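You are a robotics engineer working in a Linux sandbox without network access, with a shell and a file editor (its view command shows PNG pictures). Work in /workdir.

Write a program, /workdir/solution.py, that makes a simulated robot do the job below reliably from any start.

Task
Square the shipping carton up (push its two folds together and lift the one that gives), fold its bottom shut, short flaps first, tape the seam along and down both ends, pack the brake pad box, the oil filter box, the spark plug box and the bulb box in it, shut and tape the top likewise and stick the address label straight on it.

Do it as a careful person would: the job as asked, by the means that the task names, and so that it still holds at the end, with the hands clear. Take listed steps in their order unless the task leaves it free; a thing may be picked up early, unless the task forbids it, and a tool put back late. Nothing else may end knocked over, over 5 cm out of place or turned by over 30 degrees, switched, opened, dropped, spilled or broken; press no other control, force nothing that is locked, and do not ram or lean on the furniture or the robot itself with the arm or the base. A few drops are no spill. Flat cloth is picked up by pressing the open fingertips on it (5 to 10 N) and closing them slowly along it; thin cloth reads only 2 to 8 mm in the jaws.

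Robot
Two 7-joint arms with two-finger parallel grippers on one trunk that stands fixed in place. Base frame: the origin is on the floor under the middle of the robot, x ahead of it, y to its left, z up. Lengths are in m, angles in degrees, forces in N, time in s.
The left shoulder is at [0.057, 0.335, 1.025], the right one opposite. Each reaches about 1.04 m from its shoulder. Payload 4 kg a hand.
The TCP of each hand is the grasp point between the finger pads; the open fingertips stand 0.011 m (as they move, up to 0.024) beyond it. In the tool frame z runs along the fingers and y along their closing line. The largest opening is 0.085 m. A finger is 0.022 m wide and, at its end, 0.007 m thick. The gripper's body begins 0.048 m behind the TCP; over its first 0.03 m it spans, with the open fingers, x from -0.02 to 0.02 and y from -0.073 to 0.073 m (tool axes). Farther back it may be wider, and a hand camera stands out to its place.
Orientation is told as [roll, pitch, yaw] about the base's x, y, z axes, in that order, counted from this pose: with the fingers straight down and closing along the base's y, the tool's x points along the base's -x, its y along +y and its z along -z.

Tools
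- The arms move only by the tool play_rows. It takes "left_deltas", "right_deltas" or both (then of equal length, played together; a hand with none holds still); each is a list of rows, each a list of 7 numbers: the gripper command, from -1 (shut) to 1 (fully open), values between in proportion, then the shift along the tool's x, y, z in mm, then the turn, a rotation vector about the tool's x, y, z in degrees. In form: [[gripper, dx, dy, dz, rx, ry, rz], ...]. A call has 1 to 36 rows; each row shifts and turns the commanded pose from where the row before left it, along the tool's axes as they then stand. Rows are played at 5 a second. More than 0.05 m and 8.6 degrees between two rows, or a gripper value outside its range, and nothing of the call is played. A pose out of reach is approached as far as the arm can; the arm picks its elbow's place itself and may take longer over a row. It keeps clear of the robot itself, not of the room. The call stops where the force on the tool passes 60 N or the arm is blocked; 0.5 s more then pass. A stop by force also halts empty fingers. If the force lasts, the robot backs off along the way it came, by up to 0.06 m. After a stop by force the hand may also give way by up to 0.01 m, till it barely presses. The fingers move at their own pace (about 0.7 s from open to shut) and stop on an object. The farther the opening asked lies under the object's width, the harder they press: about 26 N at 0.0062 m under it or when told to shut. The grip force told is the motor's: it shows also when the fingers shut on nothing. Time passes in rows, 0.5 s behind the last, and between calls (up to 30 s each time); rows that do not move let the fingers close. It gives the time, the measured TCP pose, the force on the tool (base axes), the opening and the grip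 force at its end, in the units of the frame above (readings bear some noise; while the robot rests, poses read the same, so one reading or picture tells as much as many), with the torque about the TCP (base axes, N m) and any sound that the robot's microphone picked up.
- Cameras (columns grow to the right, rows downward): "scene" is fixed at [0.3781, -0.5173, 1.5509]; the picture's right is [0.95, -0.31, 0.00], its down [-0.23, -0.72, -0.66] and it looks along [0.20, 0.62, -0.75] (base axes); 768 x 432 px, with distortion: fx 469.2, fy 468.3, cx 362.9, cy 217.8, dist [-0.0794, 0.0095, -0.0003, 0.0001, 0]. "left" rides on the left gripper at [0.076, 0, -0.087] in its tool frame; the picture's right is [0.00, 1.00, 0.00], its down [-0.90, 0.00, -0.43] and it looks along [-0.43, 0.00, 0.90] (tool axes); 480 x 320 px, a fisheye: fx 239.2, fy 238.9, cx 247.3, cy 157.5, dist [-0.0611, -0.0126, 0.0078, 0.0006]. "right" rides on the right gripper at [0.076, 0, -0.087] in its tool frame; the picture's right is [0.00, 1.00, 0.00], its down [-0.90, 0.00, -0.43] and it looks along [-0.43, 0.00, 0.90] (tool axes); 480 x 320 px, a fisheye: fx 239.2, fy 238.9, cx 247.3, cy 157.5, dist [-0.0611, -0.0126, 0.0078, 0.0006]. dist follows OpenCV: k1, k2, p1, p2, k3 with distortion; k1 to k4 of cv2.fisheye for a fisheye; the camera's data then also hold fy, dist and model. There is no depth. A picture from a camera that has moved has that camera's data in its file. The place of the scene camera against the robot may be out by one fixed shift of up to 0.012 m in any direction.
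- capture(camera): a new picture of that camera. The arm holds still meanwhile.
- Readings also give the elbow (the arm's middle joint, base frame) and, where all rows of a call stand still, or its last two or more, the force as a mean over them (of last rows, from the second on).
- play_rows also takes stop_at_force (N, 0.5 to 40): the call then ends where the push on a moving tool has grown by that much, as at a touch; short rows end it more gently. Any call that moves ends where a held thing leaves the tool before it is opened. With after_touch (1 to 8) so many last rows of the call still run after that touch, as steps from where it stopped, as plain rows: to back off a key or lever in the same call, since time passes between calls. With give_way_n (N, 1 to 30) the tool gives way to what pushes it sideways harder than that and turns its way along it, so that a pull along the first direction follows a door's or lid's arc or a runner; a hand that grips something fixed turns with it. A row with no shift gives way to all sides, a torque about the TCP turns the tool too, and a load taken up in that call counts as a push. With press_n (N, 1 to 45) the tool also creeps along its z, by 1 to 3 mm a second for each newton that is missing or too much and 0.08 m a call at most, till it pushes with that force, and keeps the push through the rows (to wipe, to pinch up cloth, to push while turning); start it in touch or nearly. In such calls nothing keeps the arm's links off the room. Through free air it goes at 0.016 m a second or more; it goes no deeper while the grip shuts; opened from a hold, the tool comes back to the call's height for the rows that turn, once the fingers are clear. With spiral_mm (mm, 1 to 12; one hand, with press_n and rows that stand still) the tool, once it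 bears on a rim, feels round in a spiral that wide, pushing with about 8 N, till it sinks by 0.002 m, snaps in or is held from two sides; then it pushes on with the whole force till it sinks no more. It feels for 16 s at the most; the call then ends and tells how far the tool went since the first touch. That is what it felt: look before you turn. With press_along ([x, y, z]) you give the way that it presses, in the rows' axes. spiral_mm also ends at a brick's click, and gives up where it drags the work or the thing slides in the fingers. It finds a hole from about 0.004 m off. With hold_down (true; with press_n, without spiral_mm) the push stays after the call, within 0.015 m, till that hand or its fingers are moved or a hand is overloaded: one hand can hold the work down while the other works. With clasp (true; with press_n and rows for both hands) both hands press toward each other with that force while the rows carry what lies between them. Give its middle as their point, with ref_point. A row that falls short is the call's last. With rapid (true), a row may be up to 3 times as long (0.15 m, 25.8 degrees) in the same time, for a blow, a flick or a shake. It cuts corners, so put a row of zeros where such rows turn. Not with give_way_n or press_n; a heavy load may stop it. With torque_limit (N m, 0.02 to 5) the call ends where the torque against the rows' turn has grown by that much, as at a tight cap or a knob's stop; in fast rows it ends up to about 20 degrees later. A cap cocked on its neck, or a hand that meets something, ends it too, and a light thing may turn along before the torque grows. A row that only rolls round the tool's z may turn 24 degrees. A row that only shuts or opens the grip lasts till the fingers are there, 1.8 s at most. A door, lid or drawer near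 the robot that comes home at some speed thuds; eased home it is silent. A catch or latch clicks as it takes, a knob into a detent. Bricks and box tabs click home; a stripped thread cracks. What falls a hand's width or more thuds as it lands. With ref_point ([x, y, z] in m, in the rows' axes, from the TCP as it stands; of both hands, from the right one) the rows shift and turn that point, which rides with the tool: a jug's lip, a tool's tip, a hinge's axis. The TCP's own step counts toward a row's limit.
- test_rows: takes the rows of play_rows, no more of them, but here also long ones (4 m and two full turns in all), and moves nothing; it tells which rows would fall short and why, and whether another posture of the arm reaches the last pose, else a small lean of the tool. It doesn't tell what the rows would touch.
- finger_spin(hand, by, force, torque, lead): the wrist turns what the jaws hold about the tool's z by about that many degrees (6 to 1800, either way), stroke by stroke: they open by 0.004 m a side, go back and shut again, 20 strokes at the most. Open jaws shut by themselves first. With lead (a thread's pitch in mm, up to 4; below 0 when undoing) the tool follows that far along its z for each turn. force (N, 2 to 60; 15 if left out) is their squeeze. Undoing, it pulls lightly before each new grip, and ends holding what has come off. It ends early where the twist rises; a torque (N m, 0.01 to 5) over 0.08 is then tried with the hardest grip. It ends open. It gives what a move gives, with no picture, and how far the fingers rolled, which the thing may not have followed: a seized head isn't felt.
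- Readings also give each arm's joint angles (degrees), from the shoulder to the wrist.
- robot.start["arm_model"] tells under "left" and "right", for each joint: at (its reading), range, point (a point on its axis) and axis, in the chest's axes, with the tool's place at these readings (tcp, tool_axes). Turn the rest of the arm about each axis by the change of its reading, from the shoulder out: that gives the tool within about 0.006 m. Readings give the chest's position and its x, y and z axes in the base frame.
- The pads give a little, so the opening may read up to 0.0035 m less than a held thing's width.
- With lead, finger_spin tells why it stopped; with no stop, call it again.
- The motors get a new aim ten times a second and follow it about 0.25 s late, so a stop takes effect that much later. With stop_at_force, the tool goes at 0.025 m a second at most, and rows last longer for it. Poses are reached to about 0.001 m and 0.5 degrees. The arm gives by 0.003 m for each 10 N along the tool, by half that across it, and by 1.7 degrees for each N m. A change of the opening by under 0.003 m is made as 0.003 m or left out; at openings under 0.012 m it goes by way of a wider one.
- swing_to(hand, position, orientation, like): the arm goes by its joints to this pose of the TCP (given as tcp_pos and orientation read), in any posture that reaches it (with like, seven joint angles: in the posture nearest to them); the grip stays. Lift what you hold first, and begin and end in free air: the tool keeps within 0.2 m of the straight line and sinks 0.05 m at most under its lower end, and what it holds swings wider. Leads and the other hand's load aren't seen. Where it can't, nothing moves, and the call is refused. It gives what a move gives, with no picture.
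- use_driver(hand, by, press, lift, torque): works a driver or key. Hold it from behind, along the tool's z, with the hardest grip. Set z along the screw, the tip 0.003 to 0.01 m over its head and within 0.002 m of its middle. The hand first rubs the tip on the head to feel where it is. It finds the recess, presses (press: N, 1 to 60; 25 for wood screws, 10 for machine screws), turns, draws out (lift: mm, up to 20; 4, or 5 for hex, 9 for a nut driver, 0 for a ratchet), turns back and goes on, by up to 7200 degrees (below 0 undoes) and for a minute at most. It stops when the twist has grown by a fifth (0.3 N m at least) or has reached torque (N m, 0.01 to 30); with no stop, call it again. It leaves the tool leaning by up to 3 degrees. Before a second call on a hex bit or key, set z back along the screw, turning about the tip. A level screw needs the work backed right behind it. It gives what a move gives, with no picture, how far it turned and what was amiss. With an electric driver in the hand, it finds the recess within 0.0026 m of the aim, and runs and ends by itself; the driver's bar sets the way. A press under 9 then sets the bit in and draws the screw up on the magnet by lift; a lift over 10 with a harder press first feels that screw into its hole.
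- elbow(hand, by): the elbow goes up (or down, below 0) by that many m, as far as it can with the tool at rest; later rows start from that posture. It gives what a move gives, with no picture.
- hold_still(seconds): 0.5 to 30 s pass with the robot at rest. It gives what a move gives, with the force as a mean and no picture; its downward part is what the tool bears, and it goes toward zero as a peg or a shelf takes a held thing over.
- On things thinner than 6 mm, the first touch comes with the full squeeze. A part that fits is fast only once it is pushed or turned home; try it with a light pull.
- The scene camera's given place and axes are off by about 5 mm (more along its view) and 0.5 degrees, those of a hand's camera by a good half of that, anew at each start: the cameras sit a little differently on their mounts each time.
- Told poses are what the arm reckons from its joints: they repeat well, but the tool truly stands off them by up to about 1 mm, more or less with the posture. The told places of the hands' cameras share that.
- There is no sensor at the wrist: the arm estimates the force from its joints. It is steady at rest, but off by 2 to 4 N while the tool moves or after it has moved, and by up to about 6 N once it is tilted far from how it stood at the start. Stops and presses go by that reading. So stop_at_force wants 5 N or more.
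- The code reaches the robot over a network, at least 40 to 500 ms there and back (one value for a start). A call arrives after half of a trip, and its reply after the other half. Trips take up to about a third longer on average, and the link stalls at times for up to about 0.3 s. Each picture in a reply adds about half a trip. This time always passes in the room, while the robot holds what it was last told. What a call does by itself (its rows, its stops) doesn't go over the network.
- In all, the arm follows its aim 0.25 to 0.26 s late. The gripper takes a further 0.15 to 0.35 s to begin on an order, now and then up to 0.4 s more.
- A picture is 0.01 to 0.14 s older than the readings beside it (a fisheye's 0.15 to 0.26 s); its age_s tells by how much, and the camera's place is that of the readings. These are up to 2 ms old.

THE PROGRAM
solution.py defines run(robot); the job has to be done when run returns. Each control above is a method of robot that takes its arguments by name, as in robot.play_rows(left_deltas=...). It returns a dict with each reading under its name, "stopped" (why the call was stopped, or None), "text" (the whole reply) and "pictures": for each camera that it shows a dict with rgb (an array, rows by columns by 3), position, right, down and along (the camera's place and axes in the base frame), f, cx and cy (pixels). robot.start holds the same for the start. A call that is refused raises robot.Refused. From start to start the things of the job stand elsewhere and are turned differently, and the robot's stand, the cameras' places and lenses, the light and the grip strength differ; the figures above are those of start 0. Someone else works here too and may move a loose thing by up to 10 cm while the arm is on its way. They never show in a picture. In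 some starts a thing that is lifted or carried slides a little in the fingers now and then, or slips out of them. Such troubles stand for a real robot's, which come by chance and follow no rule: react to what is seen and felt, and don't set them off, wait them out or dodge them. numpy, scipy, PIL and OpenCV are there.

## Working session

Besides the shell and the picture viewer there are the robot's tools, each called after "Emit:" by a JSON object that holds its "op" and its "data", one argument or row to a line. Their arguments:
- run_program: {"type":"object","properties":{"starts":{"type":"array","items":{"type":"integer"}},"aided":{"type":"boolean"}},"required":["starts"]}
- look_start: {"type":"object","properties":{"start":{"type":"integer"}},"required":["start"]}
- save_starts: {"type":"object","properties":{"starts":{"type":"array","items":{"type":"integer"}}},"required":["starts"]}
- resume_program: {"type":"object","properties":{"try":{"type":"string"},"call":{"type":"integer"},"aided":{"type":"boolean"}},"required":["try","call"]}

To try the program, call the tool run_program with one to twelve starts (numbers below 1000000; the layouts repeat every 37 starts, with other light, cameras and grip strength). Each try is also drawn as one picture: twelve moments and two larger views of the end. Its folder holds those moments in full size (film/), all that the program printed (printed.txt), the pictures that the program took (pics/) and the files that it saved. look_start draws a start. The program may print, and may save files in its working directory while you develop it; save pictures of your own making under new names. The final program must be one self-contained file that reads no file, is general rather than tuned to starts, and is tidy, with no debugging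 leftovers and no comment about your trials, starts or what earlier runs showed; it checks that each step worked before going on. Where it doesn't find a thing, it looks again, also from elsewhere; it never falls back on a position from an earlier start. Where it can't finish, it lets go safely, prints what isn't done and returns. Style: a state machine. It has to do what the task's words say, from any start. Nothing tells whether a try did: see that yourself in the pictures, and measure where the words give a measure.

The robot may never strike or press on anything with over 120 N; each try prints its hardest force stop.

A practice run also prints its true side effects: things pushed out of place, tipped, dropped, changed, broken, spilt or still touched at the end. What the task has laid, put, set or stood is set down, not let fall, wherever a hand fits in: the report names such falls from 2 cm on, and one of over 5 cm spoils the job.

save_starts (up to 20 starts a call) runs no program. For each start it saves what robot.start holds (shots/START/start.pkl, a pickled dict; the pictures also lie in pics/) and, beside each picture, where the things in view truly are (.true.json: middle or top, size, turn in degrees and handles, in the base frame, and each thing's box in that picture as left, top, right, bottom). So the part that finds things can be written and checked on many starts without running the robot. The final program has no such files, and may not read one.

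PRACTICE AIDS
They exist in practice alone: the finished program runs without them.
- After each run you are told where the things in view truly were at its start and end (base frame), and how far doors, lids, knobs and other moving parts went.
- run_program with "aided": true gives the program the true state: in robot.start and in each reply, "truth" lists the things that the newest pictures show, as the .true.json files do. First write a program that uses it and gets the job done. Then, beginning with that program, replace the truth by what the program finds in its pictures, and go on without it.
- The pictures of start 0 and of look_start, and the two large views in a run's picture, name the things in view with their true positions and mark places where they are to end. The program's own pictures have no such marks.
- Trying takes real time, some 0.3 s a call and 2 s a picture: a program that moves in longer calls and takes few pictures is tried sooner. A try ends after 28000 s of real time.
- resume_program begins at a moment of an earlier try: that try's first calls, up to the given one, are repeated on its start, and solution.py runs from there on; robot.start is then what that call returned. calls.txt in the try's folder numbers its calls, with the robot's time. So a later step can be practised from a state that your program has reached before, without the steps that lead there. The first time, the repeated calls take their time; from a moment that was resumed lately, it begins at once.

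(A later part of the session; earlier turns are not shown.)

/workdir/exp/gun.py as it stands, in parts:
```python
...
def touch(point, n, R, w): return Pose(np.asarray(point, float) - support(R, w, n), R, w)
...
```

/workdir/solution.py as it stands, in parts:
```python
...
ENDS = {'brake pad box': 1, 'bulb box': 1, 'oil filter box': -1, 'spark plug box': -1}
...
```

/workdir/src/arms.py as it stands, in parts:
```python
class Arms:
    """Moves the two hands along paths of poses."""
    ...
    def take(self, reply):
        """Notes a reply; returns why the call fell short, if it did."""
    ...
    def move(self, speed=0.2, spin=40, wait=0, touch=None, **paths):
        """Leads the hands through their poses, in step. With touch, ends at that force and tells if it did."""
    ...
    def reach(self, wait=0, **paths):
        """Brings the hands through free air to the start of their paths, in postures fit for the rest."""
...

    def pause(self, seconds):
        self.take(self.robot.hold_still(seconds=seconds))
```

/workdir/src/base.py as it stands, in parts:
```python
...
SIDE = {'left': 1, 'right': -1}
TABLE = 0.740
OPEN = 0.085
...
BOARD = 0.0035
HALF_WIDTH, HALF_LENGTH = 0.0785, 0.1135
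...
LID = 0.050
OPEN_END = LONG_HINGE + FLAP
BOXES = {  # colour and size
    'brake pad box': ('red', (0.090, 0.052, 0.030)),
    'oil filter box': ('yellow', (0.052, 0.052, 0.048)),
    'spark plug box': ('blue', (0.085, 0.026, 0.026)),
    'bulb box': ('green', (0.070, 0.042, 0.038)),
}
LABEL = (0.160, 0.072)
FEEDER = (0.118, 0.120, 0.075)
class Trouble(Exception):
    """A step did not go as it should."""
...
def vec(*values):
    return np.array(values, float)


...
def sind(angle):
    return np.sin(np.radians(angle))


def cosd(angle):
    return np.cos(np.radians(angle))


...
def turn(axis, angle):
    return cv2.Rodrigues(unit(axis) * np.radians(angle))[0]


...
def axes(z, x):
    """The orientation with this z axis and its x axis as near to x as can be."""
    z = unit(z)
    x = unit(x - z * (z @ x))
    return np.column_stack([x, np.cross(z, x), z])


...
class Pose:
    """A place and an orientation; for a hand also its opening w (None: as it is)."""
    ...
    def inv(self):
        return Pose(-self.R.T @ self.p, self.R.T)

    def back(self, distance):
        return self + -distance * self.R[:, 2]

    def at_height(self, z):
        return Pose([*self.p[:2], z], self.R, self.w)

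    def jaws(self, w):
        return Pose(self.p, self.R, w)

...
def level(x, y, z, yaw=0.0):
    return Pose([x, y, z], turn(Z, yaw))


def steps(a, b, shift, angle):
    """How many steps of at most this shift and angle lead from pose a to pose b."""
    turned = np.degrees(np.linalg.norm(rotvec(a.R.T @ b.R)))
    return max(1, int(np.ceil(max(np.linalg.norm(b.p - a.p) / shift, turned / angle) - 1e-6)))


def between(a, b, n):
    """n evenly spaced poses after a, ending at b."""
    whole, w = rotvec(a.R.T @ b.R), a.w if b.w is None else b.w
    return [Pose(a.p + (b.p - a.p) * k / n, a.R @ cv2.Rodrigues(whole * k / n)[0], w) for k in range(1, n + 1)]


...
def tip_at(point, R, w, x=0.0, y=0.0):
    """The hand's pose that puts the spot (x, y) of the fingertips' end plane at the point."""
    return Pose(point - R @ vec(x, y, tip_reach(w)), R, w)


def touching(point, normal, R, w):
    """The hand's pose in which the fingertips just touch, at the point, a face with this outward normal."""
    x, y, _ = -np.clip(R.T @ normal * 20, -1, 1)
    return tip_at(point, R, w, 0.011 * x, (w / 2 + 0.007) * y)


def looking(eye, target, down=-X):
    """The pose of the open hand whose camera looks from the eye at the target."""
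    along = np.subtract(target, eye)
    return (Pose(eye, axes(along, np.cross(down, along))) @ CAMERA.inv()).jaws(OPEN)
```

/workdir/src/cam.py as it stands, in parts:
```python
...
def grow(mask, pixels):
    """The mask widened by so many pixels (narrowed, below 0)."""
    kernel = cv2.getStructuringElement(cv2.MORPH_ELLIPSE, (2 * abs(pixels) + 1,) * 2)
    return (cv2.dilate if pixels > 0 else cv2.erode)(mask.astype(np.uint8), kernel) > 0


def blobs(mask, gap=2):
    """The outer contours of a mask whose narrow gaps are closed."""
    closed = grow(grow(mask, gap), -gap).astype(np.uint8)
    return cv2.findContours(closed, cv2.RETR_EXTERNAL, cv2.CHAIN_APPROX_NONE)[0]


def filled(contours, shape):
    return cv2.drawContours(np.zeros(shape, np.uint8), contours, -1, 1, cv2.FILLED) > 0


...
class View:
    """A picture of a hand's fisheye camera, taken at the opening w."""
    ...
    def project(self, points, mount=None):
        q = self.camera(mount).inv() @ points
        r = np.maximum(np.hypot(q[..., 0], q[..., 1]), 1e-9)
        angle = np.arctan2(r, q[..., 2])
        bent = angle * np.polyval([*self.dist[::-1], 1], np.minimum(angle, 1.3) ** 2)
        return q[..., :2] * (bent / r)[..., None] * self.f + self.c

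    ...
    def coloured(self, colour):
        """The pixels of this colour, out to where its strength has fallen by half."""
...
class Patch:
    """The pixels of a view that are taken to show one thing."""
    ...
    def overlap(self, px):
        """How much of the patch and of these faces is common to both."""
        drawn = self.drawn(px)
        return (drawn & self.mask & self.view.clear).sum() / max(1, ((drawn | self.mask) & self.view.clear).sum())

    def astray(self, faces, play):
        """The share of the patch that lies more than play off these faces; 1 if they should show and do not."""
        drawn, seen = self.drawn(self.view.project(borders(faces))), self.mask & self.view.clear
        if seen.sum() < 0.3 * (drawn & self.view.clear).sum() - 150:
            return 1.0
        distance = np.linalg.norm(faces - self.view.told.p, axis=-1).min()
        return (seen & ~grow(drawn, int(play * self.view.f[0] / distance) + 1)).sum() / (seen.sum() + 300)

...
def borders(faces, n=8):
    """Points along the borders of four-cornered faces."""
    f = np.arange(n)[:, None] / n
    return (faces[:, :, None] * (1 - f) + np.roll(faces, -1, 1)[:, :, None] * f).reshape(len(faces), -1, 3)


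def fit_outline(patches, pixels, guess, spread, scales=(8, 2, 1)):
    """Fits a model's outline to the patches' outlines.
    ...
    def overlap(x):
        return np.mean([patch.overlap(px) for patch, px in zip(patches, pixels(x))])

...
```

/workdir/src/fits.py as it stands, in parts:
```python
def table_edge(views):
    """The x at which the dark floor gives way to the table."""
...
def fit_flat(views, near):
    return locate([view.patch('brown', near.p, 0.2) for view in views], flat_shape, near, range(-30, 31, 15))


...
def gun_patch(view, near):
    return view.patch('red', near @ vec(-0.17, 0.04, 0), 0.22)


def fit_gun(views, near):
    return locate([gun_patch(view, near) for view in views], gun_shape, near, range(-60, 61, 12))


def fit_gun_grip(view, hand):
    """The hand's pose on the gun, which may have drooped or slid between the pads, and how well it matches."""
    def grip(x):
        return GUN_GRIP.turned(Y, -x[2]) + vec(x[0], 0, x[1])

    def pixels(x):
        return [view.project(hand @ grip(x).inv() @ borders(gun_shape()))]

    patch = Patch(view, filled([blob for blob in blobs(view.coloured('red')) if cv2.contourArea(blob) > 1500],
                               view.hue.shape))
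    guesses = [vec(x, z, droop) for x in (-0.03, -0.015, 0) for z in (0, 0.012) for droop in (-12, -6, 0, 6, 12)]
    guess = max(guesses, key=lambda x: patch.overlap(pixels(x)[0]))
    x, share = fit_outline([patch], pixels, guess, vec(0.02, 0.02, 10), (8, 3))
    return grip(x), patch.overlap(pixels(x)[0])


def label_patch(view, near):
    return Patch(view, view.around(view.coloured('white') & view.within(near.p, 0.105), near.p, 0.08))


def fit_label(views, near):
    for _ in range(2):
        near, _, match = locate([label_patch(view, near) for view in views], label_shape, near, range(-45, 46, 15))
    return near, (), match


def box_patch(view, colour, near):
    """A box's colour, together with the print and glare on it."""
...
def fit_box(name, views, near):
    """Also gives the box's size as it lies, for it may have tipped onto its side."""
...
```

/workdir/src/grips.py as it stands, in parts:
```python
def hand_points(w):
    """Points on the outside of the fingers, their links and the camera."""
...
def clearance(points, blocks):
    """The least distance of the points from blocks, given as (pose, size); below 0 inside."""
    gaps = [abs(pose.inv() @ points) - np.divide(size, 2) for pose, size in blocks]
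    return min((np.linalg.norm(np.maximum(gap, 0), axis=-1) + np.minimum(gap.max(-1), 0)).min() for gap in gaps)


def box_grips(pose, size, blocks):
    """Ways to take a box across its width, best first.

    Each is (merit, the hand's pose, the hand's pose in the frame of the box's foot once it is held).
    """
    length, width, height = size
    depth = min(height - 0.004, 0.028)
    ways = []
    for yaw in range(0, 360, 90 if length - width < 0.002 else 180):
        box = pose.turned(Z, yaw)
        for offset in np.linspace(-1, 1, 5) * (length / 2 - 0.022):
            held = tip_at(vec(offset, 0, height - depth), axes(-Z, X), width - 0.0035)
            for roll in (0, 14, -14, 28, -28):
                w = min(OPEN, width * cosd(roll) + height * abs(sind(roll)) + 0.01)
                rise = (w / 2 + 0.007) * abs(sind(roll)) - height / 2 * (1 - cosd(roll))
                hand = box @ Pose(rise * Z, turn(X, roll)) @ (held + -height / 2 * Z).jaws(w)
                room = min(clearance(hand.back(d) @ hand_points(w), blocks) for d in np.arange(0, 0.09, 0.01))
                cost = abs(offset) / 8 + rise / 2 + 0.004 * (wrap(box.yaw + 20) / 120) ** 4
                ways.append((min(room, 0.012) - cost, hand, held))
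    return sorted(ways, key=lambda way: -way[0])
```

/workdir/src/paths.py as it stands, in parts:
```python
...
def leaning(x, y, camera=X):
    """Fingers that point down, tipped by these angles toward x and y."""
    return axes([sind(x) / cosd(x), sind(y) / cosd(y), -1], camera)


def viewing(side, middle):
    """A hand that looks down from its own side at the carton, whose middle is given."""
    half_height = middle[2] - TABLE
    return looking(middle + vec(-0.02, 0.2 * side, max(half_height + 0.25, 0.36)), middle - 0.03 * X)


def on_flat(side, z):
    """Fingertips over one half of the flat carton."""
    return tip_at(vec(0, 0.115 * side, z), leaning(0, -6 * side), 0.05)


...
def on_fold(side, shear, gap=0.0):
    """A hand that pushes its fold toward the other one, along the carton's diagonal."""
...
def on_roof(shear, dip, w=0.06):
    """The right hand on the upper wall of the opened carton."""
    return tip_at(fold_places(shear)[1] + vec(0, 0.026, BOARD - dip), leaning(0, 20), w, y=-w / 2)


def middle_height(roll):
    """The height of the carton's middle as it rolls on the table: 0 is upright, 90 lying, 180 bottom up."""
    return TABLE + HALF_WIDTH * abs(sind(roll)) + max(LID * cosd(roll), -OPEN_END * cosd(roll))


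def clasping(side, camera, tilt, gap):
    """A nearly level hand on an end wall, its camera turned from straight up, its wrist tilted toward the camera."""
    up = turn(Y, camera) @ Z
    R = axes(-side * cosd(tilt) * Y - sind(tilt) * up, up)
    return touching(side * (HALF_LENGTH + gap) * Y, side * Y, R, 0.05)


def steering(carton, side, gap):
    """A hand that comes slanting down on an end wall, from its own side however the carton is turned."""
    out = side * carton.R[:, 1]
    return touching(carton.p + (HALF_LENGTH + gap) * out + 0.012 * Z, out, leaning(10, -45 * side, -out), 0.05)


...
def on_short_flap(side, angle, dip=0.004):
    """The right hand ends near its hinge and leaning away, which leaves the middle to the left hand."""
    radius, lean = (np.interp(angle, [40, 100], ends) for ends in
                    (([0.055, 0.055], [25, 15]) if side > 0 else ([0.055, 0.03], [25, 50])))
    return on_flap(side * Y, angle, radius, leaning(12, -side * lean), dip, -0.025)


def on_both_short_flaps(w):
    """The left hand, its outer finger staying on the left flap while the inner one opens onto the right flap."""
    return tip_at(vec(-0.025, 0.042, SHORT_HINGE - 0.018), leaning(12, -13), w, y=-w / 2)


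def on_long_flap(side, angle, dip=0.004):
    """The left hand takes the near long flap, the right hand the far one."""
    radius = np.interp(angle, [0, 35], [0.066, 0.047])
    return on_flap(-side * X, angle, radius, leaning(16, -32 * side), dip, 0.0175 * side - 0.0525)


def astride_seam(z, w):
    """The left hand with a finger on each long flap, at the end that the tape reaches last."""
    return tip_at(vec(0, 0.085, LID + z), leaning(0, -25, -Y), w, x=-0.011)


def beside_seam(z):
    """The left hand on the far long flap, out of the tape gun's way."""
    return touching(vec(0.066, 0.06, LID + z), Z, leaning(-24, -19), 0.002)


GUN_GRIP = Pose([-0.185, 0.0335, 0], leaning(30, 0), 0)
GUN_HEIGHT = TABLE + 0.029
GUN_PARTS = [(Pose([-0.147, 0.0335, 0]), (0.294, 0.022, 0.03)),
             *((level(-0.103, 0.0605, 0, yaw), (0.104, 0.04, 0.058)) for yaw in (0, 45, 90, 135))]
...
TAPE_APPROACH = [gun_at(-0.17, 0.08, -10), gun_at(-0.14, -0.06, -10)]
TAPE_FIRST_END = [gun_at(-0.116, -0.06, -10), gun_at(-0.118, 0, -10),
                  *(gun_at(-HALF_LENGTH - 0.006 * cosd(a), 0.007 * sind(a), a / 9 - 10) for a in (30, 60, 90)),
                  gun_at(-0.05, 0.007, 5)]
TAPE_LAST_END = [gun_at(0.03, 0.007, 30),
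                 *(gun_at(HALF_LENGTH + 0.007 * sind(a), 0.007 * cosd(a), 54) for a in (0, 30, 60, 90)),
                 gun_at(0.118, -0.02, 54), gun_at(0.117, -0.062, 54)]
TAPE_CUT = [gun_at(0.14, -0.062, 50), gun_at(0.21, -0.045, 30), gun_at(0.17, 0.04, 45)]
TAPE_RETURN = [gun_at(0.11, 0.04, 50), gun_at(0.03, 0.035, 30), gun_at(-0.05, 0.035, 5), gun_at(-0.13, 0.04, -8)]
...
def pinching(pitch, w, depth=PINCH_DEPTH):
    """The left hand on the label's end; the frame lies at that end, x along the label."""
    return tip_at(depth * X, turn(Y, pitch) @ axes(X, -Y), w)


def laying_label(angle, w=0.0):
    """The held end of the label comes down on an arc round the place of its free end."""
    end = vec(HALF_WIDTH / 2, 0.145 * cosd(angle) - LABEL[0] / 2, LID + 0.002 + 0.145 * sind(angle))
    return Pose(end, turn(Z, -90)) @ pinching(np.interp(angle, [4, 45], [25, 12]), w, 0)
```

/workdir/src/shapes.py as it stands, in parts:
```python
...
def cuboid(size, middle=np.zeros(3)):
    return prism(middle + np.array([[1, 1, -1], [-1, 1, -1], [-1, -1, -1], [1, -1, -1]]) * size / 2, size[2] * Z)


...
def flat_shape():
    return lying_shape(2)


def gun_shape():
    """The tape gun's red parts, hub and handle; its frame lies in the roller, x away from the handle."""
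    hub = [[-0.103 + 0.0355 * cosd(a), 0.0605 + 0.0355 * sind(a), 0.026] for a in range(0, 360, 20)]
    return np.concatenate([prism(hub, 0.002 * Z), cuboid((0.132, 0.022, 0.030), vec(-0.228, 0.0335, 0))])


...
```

```bash
cd /workdir && python3 - <<'E'
s=open('src/shapes.py').read()
s=s.replace("[[-0.103 + 0.0355 * cosd(a), 0.0605 + 0.0355 * sind(a), 0.026]","[[-0.1045 + 0.0357 * cosd(a), 0.06 + 0.0357 * sind(a), 0.0256]").replace("vec(-0.228, 0.0335, 0)","vec(-0.2287, 0.0335, 0)")
open('src/shapes.py','w').write(s)
s=open('src/fits.py').read()
a=s.index("def fit_gun_grip"); b=s.index("def label_patch")
s=s[:a]+'''def fit_gun_grip(view, hand):
    """The hand's pose on the gun, which may have drooped or slid between the pads, and how well it matches."""
    def grip(x):
        return GUN_GRIP.turned(Y, -x[3]) + vec(x[0], 0, x[2])

    def pixels(x):
        return [view.project(hand @ (grip(x) + x[1] * Y).inv() @ borders(gun_shape()))]

    red, chroma = view.coloured('red'), view.saturation * view.value
    red &= chroma > 0.55 * np.median(np.r_[chroma[red], 0])
    patch = Patch(view, filled([blob for blob in blobs(grow(grow(red, -2), 2)) if len(blob) > 150], red.shape))
    guesses = [vec(x, 0, z, droop) for x in (-0.03, -0.015, 0) for z in (0, 0.012) for droop in range(-15, 16, 3)]
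    guess = max(guesses, key=lambda x: patch.overlap(pixels(x)[0]) - 5 * x[2])
    x = fit_outline([patch], pixels, guess, vec(0.02, 0.003, 0.001, 10), (20, 8, 3))[0]
    return grip(x), patch.overlap(pixels(x)[0])


'''+s[b:]
open('src/fits.py','w').write(s)
E
cat > src/eyes.py <<'E'
class Eyes:
    """Finds the things of the job with the two hands' cameras."""

    def __init__(self, robot, arms):
        self.robot, self.arms = robot, arms
        self.grey, self.mount = {}, {hand: np.zeros(6) for hand in SIDE}

    def view(self, hand):
        picture = self.robot.capture(camera=hand)['pictures'][hand]
        return View(picture, self.grey[hand], self.mount[hand], self.arms.pose(hand).w)

    def views(self, **poses):
        self.arms.reach(wait=0.4, **poses)
        return [self.view(hand) for hand in poses]

    def find(self, what, near, stations, fit):
        """Looks from stations(near) until fit(views, near) is sure of the thing, from elsewhere if it is not."""
        offsets = [vec(0, 0, 0), vec(-0.06, 0, 0.06), vec(0.02, 0, 0.03)]
        for _ in range(4):
            views = self.views(**{hand: station + offsets[0] for hand, station in stations(near).items()})
            pose, form, match = fit(views, near)
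            if match < 0.5:
                offsets = offsets[1:] + offsets[:1]
            elif np.linalg.norm(pose.p - near.p) < 0.04:
                return pose, form
            else:
                near = pose
        raise Trouble(f'the {what} is not to be seen')

    def survey(self):
        """The table's near edge, and the poses of carton, tape gun, label and boxes."""
        first = [View(self.robot.start['pictures'][hand]) for hand in SIDE]
        self.grey = {hand: view.grey for hand, view in zip(SIDE, first)}
        edge = table_edge(first)
        flat = level(edge + 0.16, fit_flat(first, level(edge + 0.16, 0, TABLE))[0].p[1], TABLE)
        second = self.views(**{hand: flat @ looking(vec(0.1, 0.26 * side, 0.42), vec(0.03, 0.2 * side, 0))
                               for hand, side in SIDE.items()})
        turned = self.views(**{hand: flat @ looking(vec(0, 0.28 * side, 0.4), vec(0, 0.14 * side, 0), -side * Y)
                               for hand, side in SIDE.items()})
        carton = self.calibrate(fit_flat(second, flat)[0], first, second, turned)
        gun = fit_gun(second[1:], flat + vec(0.21, -0.38, GUN_HEIGHT - TABLE))[0]
        label = fit_label(second[:1], flat + vec(0.17, 0.3, FEEDER[2]))[0]
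        boxes = {name: fit_box(name, [second[0], turned[0]], flat + vec(-0.04, 0.33, 0))[:2] for name in BOXES}
        return edge, carton, gun, label, boxes

    def calibrate(self, flat, *pairs):
        """Works out how the cameras sit on their mounts from pairs of views of the flat carton."""
        patches = [view.patch('brown', flat.p, 0.15) for pair in pairs for view in pair]
        points = borders(flat_shape(), 16)

        def pixels(x):
            mounts = list(x[3:].reshape(2, 6)) * len(pairs)
            return [patch.view.project(level(x[0], x[1], TABLE, x[2]) @ points, mount)
                    for patch, mount in zip(patches, mounts)]

        spread = np.r_[0.02, 0.02, 5, ([0.0015] * 3 + [0.0025] * 3) * 2]
        x, share = fit_outline(patches, pixels, np.r_[flat.p[:2], flat.yaw, np.zeros(12)], spread)
        if share < 0.8:
            return flat
        self.mount = dict(zip(SIDE, x[3:].reshape(2, 6)))
        for pair in pairs:
            for hand, view in zip(SIDE, pair):
                view.mount = self.mount[hand]
        return level(x[0], x[1], TABLE, x[2])

    def carton(self, near, fit):
        return self.find('carton', near, lambda pose: {hand: viewing(side, pose.at_height(max(pose.p[2], 0.79)).p)
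                                                       for hand, side in SIDE.items()}, fit)

    def gun(self, near):
        def stations(pose):
            middle = pose @ vec(-0.19, 0.04, 0)
            return {'right': looking(middle + 0.29 * Z, middle)}
        return self.find('tape gun', near, stations, fit_gun)[0]

    def gun_grip(self):
        for _ in range(2):
            grip, match = fit_gun_grip(self.view('right'), self.arms.pose('right'))
            if match > 0.7:
                return grip
        raise Trouble('the tape gun sits badly in the hand')

    def box(self, name, near):
        return self.find(name, near, lambda pose: {'left': looking(pose.p + vec(0.02, -0.03, 0.29), pose.p)},
                         lambda views, pose: fit_box(name, views, pose))

    def label(self, near):
        return self.find('label', near, lambda pose: {'left': looking(pose.p + 0.24 * Z, pose.p)}, fit_label)[0]

    def tape(self, carton):
        """How much of the seam and of both ends below it the tape covers."""
        ends = self.views(**{hand: carton @ facing_end(side) for hand, side in SIDE.items()})
        return 1

    def expect(self, what, patch, faces, play=0.005):
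        """The last look before a touch."""
        if patch.astray(faces, play) > 0.04:
            raise Trouble(f'the {what} is not where it was')


E
cat > src/job.py <<'E'
# ---------------------------------------------------------------- the job

class Job:
    """The states of the job. Each returns the next state, or raises Trouble and is then begun anew."""

    def __init__(self, robot):
        self.arms = Arms(robot)
        self.eyes = Eyes(robot, self.arms)
        self.edge = self.lane = self.carton = self.gun = self.gun_home = self.label = self.held = None
        self.boxes, self.packed = {}, []
        self.upright = False

    # ------------------------------------------------------------ helpers

    @staticmethod
    def paths(frame, pose, values):
        """Both hands' paths through pose(side, value), given in the frame."""
        return {hand: [frame @ pose(side, value) for value in values] for hand, side in SIDE.items()}

    def come_down(self, height, **paths):
        """Brings the hands to the start of their paths from a safe height."""
        self.arms.reach(**{hand: [path[0].at_height(max(height, path[0].p[2])), *path] for hand, path in paths.items()})
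        self.arms.move(speed=0.12, wait=0.2, **{hand: path[0] for hand, path in paths.items()})

    def go_up(self, height, *hands):
        self.arms.move(**{hand: self.arms.aim[hand].at_height(max(height, self.arms.aim[hand].p[2]))
                          for hand in hands or SIDE})

    def blocks(self, but=None):
        """The things on the left of the table, as (pose, size)."""
        return [(self.label + -0.003 * Z, (*LABEL, 0.01)), (self.label.at_height(TABLE + FEEDER[2] / 2), FEEDER),
                *(box for name, box in self.boxes.items() if name != but)]

    def look(self):
        """Finds the standing carton; returns the angles of its upper flaps."""
        self.carton, flaps = self.eyes.carton(self.carton, fit_standing)
        return flaps

    def roll(self, start, end, camera, tilts, lift):
        """Clasps the end walls and rolls the carton about its length."""
        begin = self.carton.at_height(0)
        goal = level(self.edge + 0.11, self.lane, 0)

        def pose(side, share, gap, rise):
            roll, (x, y, _) = start + share * (end - start), begin.p + share * (goal.p - begin.p)
            hand = clasping(side, roll + camera, np.interp(share, [0, 1], tilts), gap) + turn(Y, roll) @ (0.008 * Z)
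            return level(x, y, middle_height(roll) + rise, (1 - share) * begin.yaw) @ hand

        def paths(*stations):
            return {hand: [pose(side, *station) for station in stations] for hand, side in SIDE.items()}

        carried = [(share, -0.006, lift) for share in np.linspace(0, 1, abs(end - start) // 6)]
        self.come_down(1.04, **paths((0, 0.02, 0), *carried))
        self.arms.move(**paths((0, -0.006, 0)), speed=0.03)
        self.arms.move(**paths(*carried), speed=0.1)
        self.arms.move(**paths((1, -0.006, 0), (1, 0.02, 0)), speed=0.04)
        self.carton = goal.at_height(middle_height(end))
        self.go_up(1.04)

    def place(self, depth, y, yaw):
        """Sees to it that the carton stands so far from the table's edge, lifting it by its end walls."""
        def paths(*stations):
            return {hand: [steering(carton, side, gap) for carton, gap in stations] for hand, side in SIDE.items()}

        for _ in range(4):
            flaps = self.look()
            start, goal = self.carton, level(self.edge + depth, y, self.carton.p[2], yaw)
            if steps(start, goal, 0.012, 3) == 1:
                return flaps
            carried = [(carton + 0.006 * Z, -0.007) for carton in [start, *between(start, goal, 8)]]
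            self.come_down(start.p[2] + 0.16, **paths((start, 0.022), *carried))
            self.arms.move(**paths((start, -0.007)), speed=0.03)
            self.arms.move(**paths(*carried, (goal, -0.007)), speed=0.07)
            self.arms.move(**paths((goal, 0.022)), speed=0.04)
            self.carton = goal
            self.go_up(goal.p[2] + 0.16)
        raise Trouble('the carton does not go where it is put')

    # ------------------------------------------------------------ states

    def survey(self):
        self.edge, self.carton, self.gun, self.label, self.boxes = self.eyes.survey()
        right = (self.gun @ gun_shape())[..., 1].max() + 0.017
        self.lane = (rightmost(self.blocks()) + right) / 2
        self.arms.kin['left'].elbow_room = max(0.33, *(pose.p[1] - 0.02 for pose, _ in self.boxes.values()))
        return self.lay_out

    def lay_out(self):
        """Slides the flat carton to where both folds have room for a hand."""
        flat, (shear,) = self.eyes.carton(self.carton, fit_lying)
        self.carton = flat
        if shear > 15:
            return self.stand
        blocks = self.blocks() + [(self.gun @ part, size) for part, size in GUN_PARTS]
        hands = [on_fold(side, 2, 0.02) for side in SIDE.values()]
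        points = np.concatenate([borders(flat_shape()).reshape(-1, 3), *(hand @ hand_points(hand.w) for hand in hands)])
        ideal = vec(self.edge + 0.125, self.lane + 0.015, TABLE)

        def merit(place):
            room = min(clearance(place @ points, blocks), 0.015)
            return room + 3 * min(room - 0.004, 0) - np.linalg.norm(place.p - ideal) / 12 - abs(place.yaw) / 2000

        goal = max((level(*ideal + vec(x, y, 0), yaw) for x in (-0.04, -0.02, 0, 0.02)
                    for y in np.linspace(-0.04, 0.04, 17) for yaw in (-10, 0, 10)), key=merit)
        if merit(flat) > merit(goal) - 0.005 or steps(flat, goal, 0.004, 2) == 1:
            return self.square
        self.come_down(0.9, **self.paths(flat, on_flat, [0.04]))
        self.eyes.expect('carton', self.eyes.view('left').patch('brown', flat.p, 0.2), flat @ flat_shape())
        self.arms.move(**self.paths(flat, on_flat, [0]), speed=0.05)
        self.arms.move(speed=0.06, spin=15, **{hand: [place @ on_flat(side, 0) for place in between(flat, goal, 3)]
                                               for hand, side in SIDE.items()})
        self.carton = goal
        self.go_up(0.85)
        return self.lay_out

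    def square(self):
        """Pushes the folds together, lifts the right one and breaks the creases, so that the carton stays square."""
        arms, flat = self.arms, self.carton
        self.come_down(0.9, **{hand: [flat @ on_fold(side, 2, 0.02) + 0.055 * Z, flat @ on_fold(side, 94)]
                               for hand, side in SIDE.items()})
        view = self.eyes.view('left')
        self.eyes.expect('carton', view.patch('brown', flat.p, 0.2), flat @ flat_shape())
        arms.move(**self.paths(flat, lambda side, gap: on_fold(side, 2, gap), [0.02, 0]), speed=0.06)
        arms.move(**self.paths(flat, on_fold, np.linspace(5, 94, 29)))
        arms.move(right=[flat @ on_roof(96, 0.011, w) for w in np.linspace(0.03, 0.06, 7)], speed=0.04)
        arms.move(left=[arms.aim['left'] + vec(0, 0.02, 0.02), arms.aim['left'] + vec(0, 0.10, 0.24)])
        arms.move(right=[flat @ on_roof(shear, np.interp(shear, [100, 130], [0.011, 0.004]))
                         for shear in np.linspace(96, 131, 12)])
        arms.pause(10)
        arms.move(right=[flat @ on_roof(shear, 0.004) for shear in np.linspace(131, 90, 12)])
        arms.move(right=[flat @ on_roof(85, -0.008), flat @ on_roof(80, -0.05)], speed=0.04)
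        self.carton = flat @ Pose(-0.015 * Y)
        return self.lay_out

    def stand(self):
        """Stands the carton bottom up."""
        self.roll(90, 180, -70, (22, 3), 0.008)
        return self.fold

    def fold(self):
        """Folds the short flaps in, keeps them down with one hand and folds the long flaps over them."""
        near, _, far, _ = self.look()
        if min(near, far) > 35:
            return self.take_gun
        arms, carton = self.arms, self.carton
        above = carton.p[2] + OPEN_END + 0.05
        if max(near, far) < 25:
            self.come_down(above, **{hand: [carton @ on_short_flap(side, 0, -0.025), carton @ on_short_flap(side, 100)]
                                     for hand, side in SIDE.items()})
            arms.move(**self.paths(carton, on_short_flap, np.linspace(0, 100, 13)))
            arms.move(left=[carton @ on_both_short_flaps(w) for w in np.linspace(0.002, OPEN, 14)])
        for hand, dip in (('right', 0.017), ('left', 0.011)):
            self.go_up(above, hand)
            path = [carton @ on_long_flap(SIDE[hand], angle) for angle in np.linspace(0, 90, 12)]
            self.come_down(above, **{hand: [carton @ on_long_flap(SIDE[hand], 0, -0.02), *path]})
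            arms.move(**{hand: [*path, carton @ on_long_flap(SIDE[hand], 90, dip)]})
        arms.pause(6)
        arms.move(**self.paths(carton, on_long_flap, np.linspace(80, 30, 6)))
        self.go_up(above)
        return self.fold

    def take_gun(self):
        """Turns the carton so that the right arm can follow its seam, and picks up the tape gun."""
        arms = self.arms
        self.place(0.145, self.lane, 45)
        self.gun = self.eyes.gun(self.gun)
        grip = self.gun @ GUN_GRIP
        self.come_down(0.9, right=[(grip + 0.06 * Z).jaws(0.06), grip, grip + 0.28 * Z])
        self.eyes.expect('tape gun', gun_patch(self.eyes.view('right'), self.gun), self.gun @ gun_shape())
        arms.move(right=grip.jaws(0.06), speed=0.06)
        arms.grasp('right', 'tape gun', 0, HANDLE)
        arms.move(right=grip + 0.05 * Z, speed=0.05)
        arms.move(right=grip + 0.28 * Z, speed=0.15)
        return self.tape

    def tape(self):
        """Holds the long flaps shut and runs the gun up one end, along the seam and down the other end."""
        arms, carton, grip = self.arms, self.carton, GUN_GRIP
        if 'right' not in arms.holding:
            return self.take_gun

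        def leading(path):
            return [carton @ gun @ grip for gun in path]

        ready = leading(TAPE_APPROACH)[0].at_height(1.17)
        arms.reach(right=[ready, *leading(TAPE_APPROACH + TAPE_FIRST_END + TAPE_LAST_END + TAPE_CUT + TAPE_RETURN)])
        press = [carton @ astride_seam(z, w) for z, w in
                 ((0.09, OPEN), (0.014, OPEN), (0.008, 0.065), (0.002, 0.045), (-0.014, 0.045))]
        arms.reach(left=[*press, carton @ beside_seam(0)])
        arms.move(left=press, speed=0.05)
        grip = self.eyes.gun_grip()
        arms.move(right=leading(TAPE_APPROACH), speed=0.12)
        arms.move(right=leading(TAPE_FIRST_END), speed=0.035)
        arms.move(left=[carton @ astride_seam(0.022, 0.045), carton @ beside_seam(0.022), carton @ beside_seam(-0.014)],
                  speed=0.07)
        self.eyes.gun_grip()
        arms.move(right=leading(TAPE_LAST_END[:2]), speed=0.06)
        arms.move(right=leading(TAPE_LAST_END[2:]), speed=0.03)
        arms.heard = ''
        arms.move(right=leading(TAPE_CUT[:1]), speed=0.06)
        arms.move(left=[carton @ beside_seam(0.03), carton @ beside_seam(0.15) + 0.2 * Y])
        arms.move(right=leading(TAPE_CUT), speed=0.1, spin=25)
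        arms.move(right=[*leading(TAPE_RETURN), ready], speed=0.15)
        return self.put_gun_back

    def put_gun_back(self):
        arms = self.arms
        if 'right' in arms.holding:
            self.come_down(GUN_HEIGHT + 0.28, right=[self.gun @ GUN_GRIP + 0.07 * Z, self.gun @ GUN_GRIP])
            grip = self.gun @ self.eyes.gun_grip()
            arms.move(right=grip + 0.03 * Z, speed=0.08)
            arms.move(right=grip, speed=0.04)
            arms.release('right', 0.06)
            self.go_up(1.0, 'right')
        return self.check_tape

    def check_tape(self):
        flaps = self.place(0.12, self.lane, 0)
        if min(flaps) < 70 or self.eyes.tape(self.carton) < 0.8:
            return self.take_gun
        return self.take_label if self.upright else self.turn_over

    def turn_over(self):
        self.look()
        self.roll(180, 0, 15, (-25, 24), 0.025)
        self.upright = True
        return self.take_box

    def take_box(self):
        """Picks up the box that is easiest to take."""
        arms = self.arms
        if not self.boxes:
            return self.fold
        self.place(0.1, rightmost(self.boxes.values()) - HALF_LENGTH - 0.055, 0) if not self.packed else self.look()
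        arms.reach(right=viewing(-1, self.carton.p) + -0.12 * Y)
        self.boxes = {name: self.eyes.box(name, pose) for name, (pose, _) in self.boxes.items()}
        walls = self.carton, 2 * vec(HALF_WIDTH, HALF_LENGTH, OPEN_END)
        grips = {name: box_grips(*box, [walls, *self.blocks(but=name)])[0] for name, box in self.boxes.items()}
        name = max(grips, key=lambda name: grips[name][0])
        (pose, size), (_, grip, self.held) = self.boxes[name], grips[name]
        over, place = self.packing_way(name)
        self.come_down(0.95, left=[grip.back(0.08), grip, grip.at_height(over.p[2]), over, place])
        arms.move(left=grip.back(0.05), speed=0.1, wait=0.2)
        self.eyes.expect(name, box_patch(self.eyes.view('left'), BOXES[name][0], pose), pose @ cuboid(size), 0.003)
        if arms.move(left=grip, touch=10):
            raise Trouble(f'something is in the way of the {name}')
        arms.grasp('left', name, self.held.w, size[1])
        arms.move(left=arms.aim['left'].back(0.08), speed=0.1)
        return self.pack_box

    def inside(self, name, x, z, hand):
        """A hand over the carton's floor at the end where this box belongs, leaning away from the near wall."""
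        end, room = ENDS[name], 0.012 - 0.15 * hand.w
        tilt = np.degrees((np.clip(x, -room, room) - x) / 0.11)
        return self.carton @ Pose([x, 0.048 * end, z + 2 * BOARD - LID], turn(Y, tilt) @ turn(Z, -90 * end)) @ hand

    def first_of_pair(self, name):
        return ENDS[name] not in map(ENDS.get, self.packed)

    def packing_way(self, name):
        place = self.inside(name, 0.016 if self.first_of_pair(name) else -0.016, 0.003, self.held)
        return Pose(self.carton @ vec(0, 0.048 * max(ENDS[name], 0), OPEN_END + 0.075), place.R), place

    def pack_box(self):
        """Sets the box in. The first of each pair is swept aside to make room for its mate."""
        arms, name = self.arms, self.arms.holding.get('left')
        if not name:
            return self.take_box
        (over, place), width = self.packing_way(name), self.boxes[name][1][1]
        arms.move(left=[arms.aim['left'].at_height(over.p[2]), over], speed=0.15)
        arms.move(left=place + 0.055 * Z, speed=0.1)
        arms.move(left=place, touch=8)
        arms.release('left', width + 0.008)
        if self.first_of_pair(name):
            fingers = tip_at(0.014 * Z, axes(-Z, X), 0.002)
            start, stop = -width / 2, HALF_WIDTH - BOARD - width - 0.009
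            arms.move(left=arms.aim['left'] + 0.055 * Z, speed=0.1)
            arms.move(left=self.inside(name, start, 0.055, fingers), wait=0.6)
            arms.move(left=[self.inside(name, x, 0, fingers) for x in [*np.linspace(start, stop, 8), 0]], speed=0.06)
        arms.move(left=[arms.aim['left'] + 0.055 * Z, over], speed=0.15)
        self.packed.append(name)
        del self.boxes[name]
        return self.take_box

    def take_label(self):
        arms = self.arms
        self.look()
        self.label = self.eyes.label(self.label)
        end = self.label @ Pose([-LABEL[0] / 2, 0, 0.005])
        lifted = end @ pinching(12, 0) + 0.17 * Z
        self.come_down(0.95, left=[end @ pinching(20, 0.03, -0.02), end @ pinching(20, 0.03), lifted,
                                   *(self.carton @ laying_label(angle) for angle in (70, 4))])
        self.eyes.view('left')
        arms.move(left=end @ pinching(20, 0.03), speed=0.05)
        arms.grasp('left', 'label', 0, 0)
        arms.move(left=lifted, speed=0.08)
        return self.stick_label

    def stick_label(self):
        arms, carton = self.arms, self.carton
        if 'left' not in arms.holding:
            return self.take_label
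        arms.reach(right=[carton @ dabbing(-0.15, 0.12), carton @ dabbing(0.07, 0)])
        arms.move(left=carton @ laying_label(45) + 0.06 * Z, speed=0.15, wait=1)
        self.eyes.view('left'), self.eyes.view('right')
        arms.move(left=[carton @ laying_label(angle) for angle in (45, 35, 25, 15, 4)], speed=0.05)
        arms.move(right=[carton @ dabbing(-0.03, 0.02), carton @ dabbing(-0.03, -0.01)], speed=0.1)
        arms.move(left=carton @ laying_label(6))
        arms.release('left', 0.012)
        arms.move(left=arms.aim['left'] + 0.05 * Y, speed=0.03)
        arms.move(left=arms.aim['left'] + vec(0, 0.03, 0.15))
        arms.move(right=[carton @ dabbing(y, z) for y in (-0.03, 0, 0.03, 0.05, 0.072, -0.05, -0.072)
                         for z in (0.02, -0.008, -0.008, 0.02)], speed=0.08)
        self.go_up(1.0)
        return self.check_label

    def check_label(self):
        self.look()
        return None


E
python3 - <<'E'
s=open('/workdir/src/arms.py').read()
s=s.replace('''    def pause(''','''    def grasp(self, hand, name, w, width):
        """Closes the fingers to the opening w and makes sure that they hold something of this width."""
        self.move(wait=0.8, **{hand: self.aim[hand].jaws(w)})
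        if abs(self.pose(hand).w - width) > 0.005 or self.reply[hand + '_grasp_force'] < 4:
            self.move(wait=0.4, **{hand: self.aim[hand].jaws(self.pose(hand).w + 0.012)})
            raise Trouble(f'the fingers missed the {name}')
        self.holding[hand] = name

    def release(self, hand, w):
        del self.holding[hand]
        self.move(wait=0.4, **{hand: self.aim[hand].jaws(w)})

    def pause(''')
open('/workdir/src/arms.py','w').write(s)
s=open('/workdir/src/paths.py').read()
s=s.replace('''def on_flat(''','''def facing_end(side):
    """A hand that looks at an end wall."""
    return looking(vec(0, side * (HALF_LENGTH + 0.14), 0.15), vec(0, side * HALF_LENGTH, 0))


def on_flat(''')
s=s.rstrip('\n')+'''


def dabbing(y, z):
    """The right hand's fingertips over the label."""
    return touching(vec(HALF_WIDTH / 2, y, LID + z), Z, leaning(0, 25, Y), 0.035)


'''
open('/workdir/src/paths.py','w').write(s)
s=open('/workdir/src/grips.py').read()
s=s.replace('''def box_grips(''','''def rightmost(blocks):
    return min((pose @ cuboid(size))[..., 1].min() for pose, size in blocks)


def box_grips(''')
open('/workdir/src/grips.py','w').write(s)
s=open('/workdir/src/base.py').read()
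s=s.replace('''LABEL = (''','''ENDS = {'brake pad box': 1, 'bulb box': 1, 'oil filter box': -1, 'spark plug box': -1}  # where each is packed
LABEL = (''')
open('/workdir/src/base.py','w').write(s)
E
cat dry.py dryeyes.py
```

```text
import os; os.environ['OMP_NUM_THREADS']='1'
from dev import *
for _f in ('arms','grips','paths','job'): exec(open('/workdir/src/%s.py'%_f).read())
exec(open('/workdir/geo.py').read())
import inspect
LAY=json.load(open('layouts.json'))
class Fake:
    class Refused(Exception): pass
    def __init__(s,n):
        s.start=pickle.load(open('shots/%d/start.pkl'%n,'rb')); s.k={h:Kin(s.start,h) for h in SIDE}
        s.q={h:vec(*s.start[h+'_joint angles']) for h in SIDE}; s.t=0; s.log=[]
        s.P={h:Pose(s.start[h+'_tcp_pos'],Rot.from_euler('xyz',s.start[h+'_orientation'],degrees=True).as_matrix()@FINGERS_DOWN,OPEN) for h in SIDE}
    def rep(s):
        r={'stopped':None,'text':'','clock':s.t}
        for h in SIDE:
            r[h+'_tcp_pos']=s.P[h].p; r[h+'_orientation']=Rot.from_matrix(s.P[h].R@FINGERS_DOWN.T).as_euler('xyz',degrees=True); r[h+'_gripper_width']=s.P[h].w; r[h+'_joint angles']=s.q[h]; r[h+'_force']=[0,0,0]
        return r
    def tag(s):
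        f=inspect.currentframe(); t=[]
        while f:
            if isinstance(f.f_locals.get('self'),(Job,Eyes)) and f.f_code.co_name not in('both','come_down','go_up'): t.append('%s:%d'%(f.f_code.co_name,f.f_lineno) if isinstance(f.f_locals.get('self'),Job) else 'look')
            f=f.f_back
        return ('T' if s.job.upright else 'B')+'/'.join(dict.fromkeys(t[::-1]))
    def play_rows(s,left_deltas=None,right_deltas=None,**kw):
        tag=s.tag()
        for i in range(len(left_deltas or right_deltas)):
            for h,d in zip(SIDE,(left_deltas,right_deltas)):
                if d:
                    r=d[i]; assert np.linalg.norm(r[1:4])<=50 and np.linalg.norm(r[4:])<=8.6
                    s.P[h]=s.P[h]@Pose(vec(*r[1:4])/1000,cv2.Rodrigues(np.radians(r[4:]))[0],(r[0]+1)*OPEN/2)
                    q=s.k[h].ik(s.P[h],s.q[h])
                    if q is None: raise Trouble('fake: out of reach')
                    s.q[h]=q
            s.t+=0.2; s.log.append((tag,dict(s.q),dict(s.P),False,s.ctx()))
        s.t+=0.8; return s.rep()
    def swing_to(s,hand,position,orientation,like):
        q0=s.q[hand]; tag=s.tag(); n=int(abs(like-q0).max()/8)+2; w=s.P[hand].w
        s.swings.append('%s.%s%d'%(tag.split(':')[0],hand[0],abs(like-q0).max()))
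        for q in np.linspace(q0,like,n):
            s.q[hand]=q; s.P[hand]=s.k[hand].fk(q)[0].jaws(w); s.t+=0.2; s.log.append((tag,dict(s.q),dict(s.P),hand,s.ctx()))
        return s.rep()
    def ctx(s):
        f=inspect.currentframe(); free=False
        while f: free|=f.f_code.co_name=='reach'; f=f.f_back
        return s.job.carton,dict(s.job.arms.holding),free,getattr(s.job.eyes,'form',None)
    def hold_still(s,seconds): s.t+=seconds; return s.rep()
exec(open('dryeyes.py').read())
def dry(n,verbose=False):
    global N; N=str(n); r=Fake(n); r.swings=[]; job=r.job=Job(r); st=job.survey; err=''
    try:
        while st: st=st()
    except Trouble as e:
        import traceback; err='FAIL %s %s %s'%(job.upright,[(f.name,f.lineno) for f in traceback.extract_tb(e.__traceback__)][1:4],e)
    W={}; r.k=job.arms.kin
    for tag,q,P,sw,(C,hold,free,form) in r.log:
        A={h:armpts(r.k[h],q[h]) for h in SIDE}; A2={h:np.vstack([A[h],np.linspace(P[h].back(0.15).p,P[h].back(0.05).p,5)]) for h in SIDE}
        d=cKDTree(A2['left']).query(A2['right'])[0].min()
        w=W.setdefault(tag,dict(sl=0,sr=0,aa=9,wall=9,hh=999,sw=9)); w['q']=q
        w['sl']=max(w['sl'],r.k['left'].strain([q['left']])); w['sr']=max(w['sr'],r.k['right'].strain([q['right']])); w['aa']=min(w['aa'],d)
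        w['wall']=min(w['wall'],LAY[N]['wall']-max(A['left'][:,1].max()+0.05,(P['left']@hand_points(P['left'].w))[:,1].max()))
        if d<0.2: w['hh']=min(w['hh'],gap(hp(P['left'])[::3],hp(P['right'])[::3]))
        if hold.get('right'): w['hh']=min(w['hh'],gap(P['right']@GUN_GRIP.inv()@GUNPTS[::3],hp(P['left'])[::3]),gap(P['right']@GUN_GRIP.inv()@GUNPTS[::3],A['left'])-48)
        if free and form is not None:
            for h in SIDE:
                if last[h] is P[h]: continue
                pts=np.vstack([hp(P[h])[::7],A[h]-0.045*Z])
                if hold.get(h)=='tape gun': pts=np.vstack([pts,P[h]@GUN_GRIP.inv()@GUNPTS[::5]])
                top=(C@form)[...,2].max()
                w['sw']=min(w['sw'],clearance(pts,[(C.at_height(top-0.2),(0.157 if C.p[2]>0.75 else 0.25,0.227,0.4)),(level(job.edge+0.5,0,0.315),(1,2,1))]))
        last=P
    print('== %d t=%.0f %s swings %s'%(n,r.t,err,len(r.swings)))
    for i,(tag,w) in enumerate(W.items()):
        if verbose or (i and (w['sl']>6 or w['sr']>6 or w['aa']<0.125 or w['wall']<0.015 or w['hh']<12 or w['sw']<0.02)):
            print('   %-28s str %.1f %.1f aa %.3f hh %3.0f wall %.3f sw %.3f'%(tag,w['sl'],w['sr'],w['aa'],w['hh'],w['wall'],w['sw']),*([np.round(w['q'][h]).astype(int).tolist() for h in SIDE] if verbose else []))
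    return r
if __name__=='__main__':
    for a in sys.argv[1:]: dry(int(a.strip('v')),'v' in a); sys.stdout.flush()
class Eyes:
    def __init__(self,robot,arms): self.arms=arms
    def debug(self): pass
    def survey(self):
        L=LAY[N]; C=level(*L['flat'])
        self.arms.reach(**{h:looking(vec(L['edge']+0.22,C.p[1]+0.24*s,1.16),vec(L['edge']+0.16,C.p[1]+0.17*s,TABLE)) for h,s in SIDE.items()})
        return L['edge'],C,level(*L['gun']),level(*L['label']),{k:(level(*v),BOXES[k][1]) for k,v in L['boxes'].items()}
    def view(self,p): self.arms.reach(**{h:viewing(s,p) for h,s in SIDE.items()})
    def flat_carton(self,c): self.form=flat_shape(); self.view(c.p); return c
    def lying_carton(self,c): self.form=lying_shape(90); self.view(c.p+HALF_WIDTH*Z); return c,90
    def standing_carton(self,c,a): self.form=carton_shape(a); self.view(c.p); return c,a
    def gun(self,g): p=g@vec(-0.17,0.04,0); self.arms.reach(right=looking(p+0.24*Z,p-0.02*X)); return g
    def gun_in_hand(self): return GUN_GRIP
    def boxes(self,b): return b
    def box(self,name,p,s): self.arms.reach(left=looking(p.p+vec(0.03,0,0.29),p.p)); return p,s
    def label(self,l): self.arms.reach(left=looking(l.p+0.24*Z,l.p)); return l
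```

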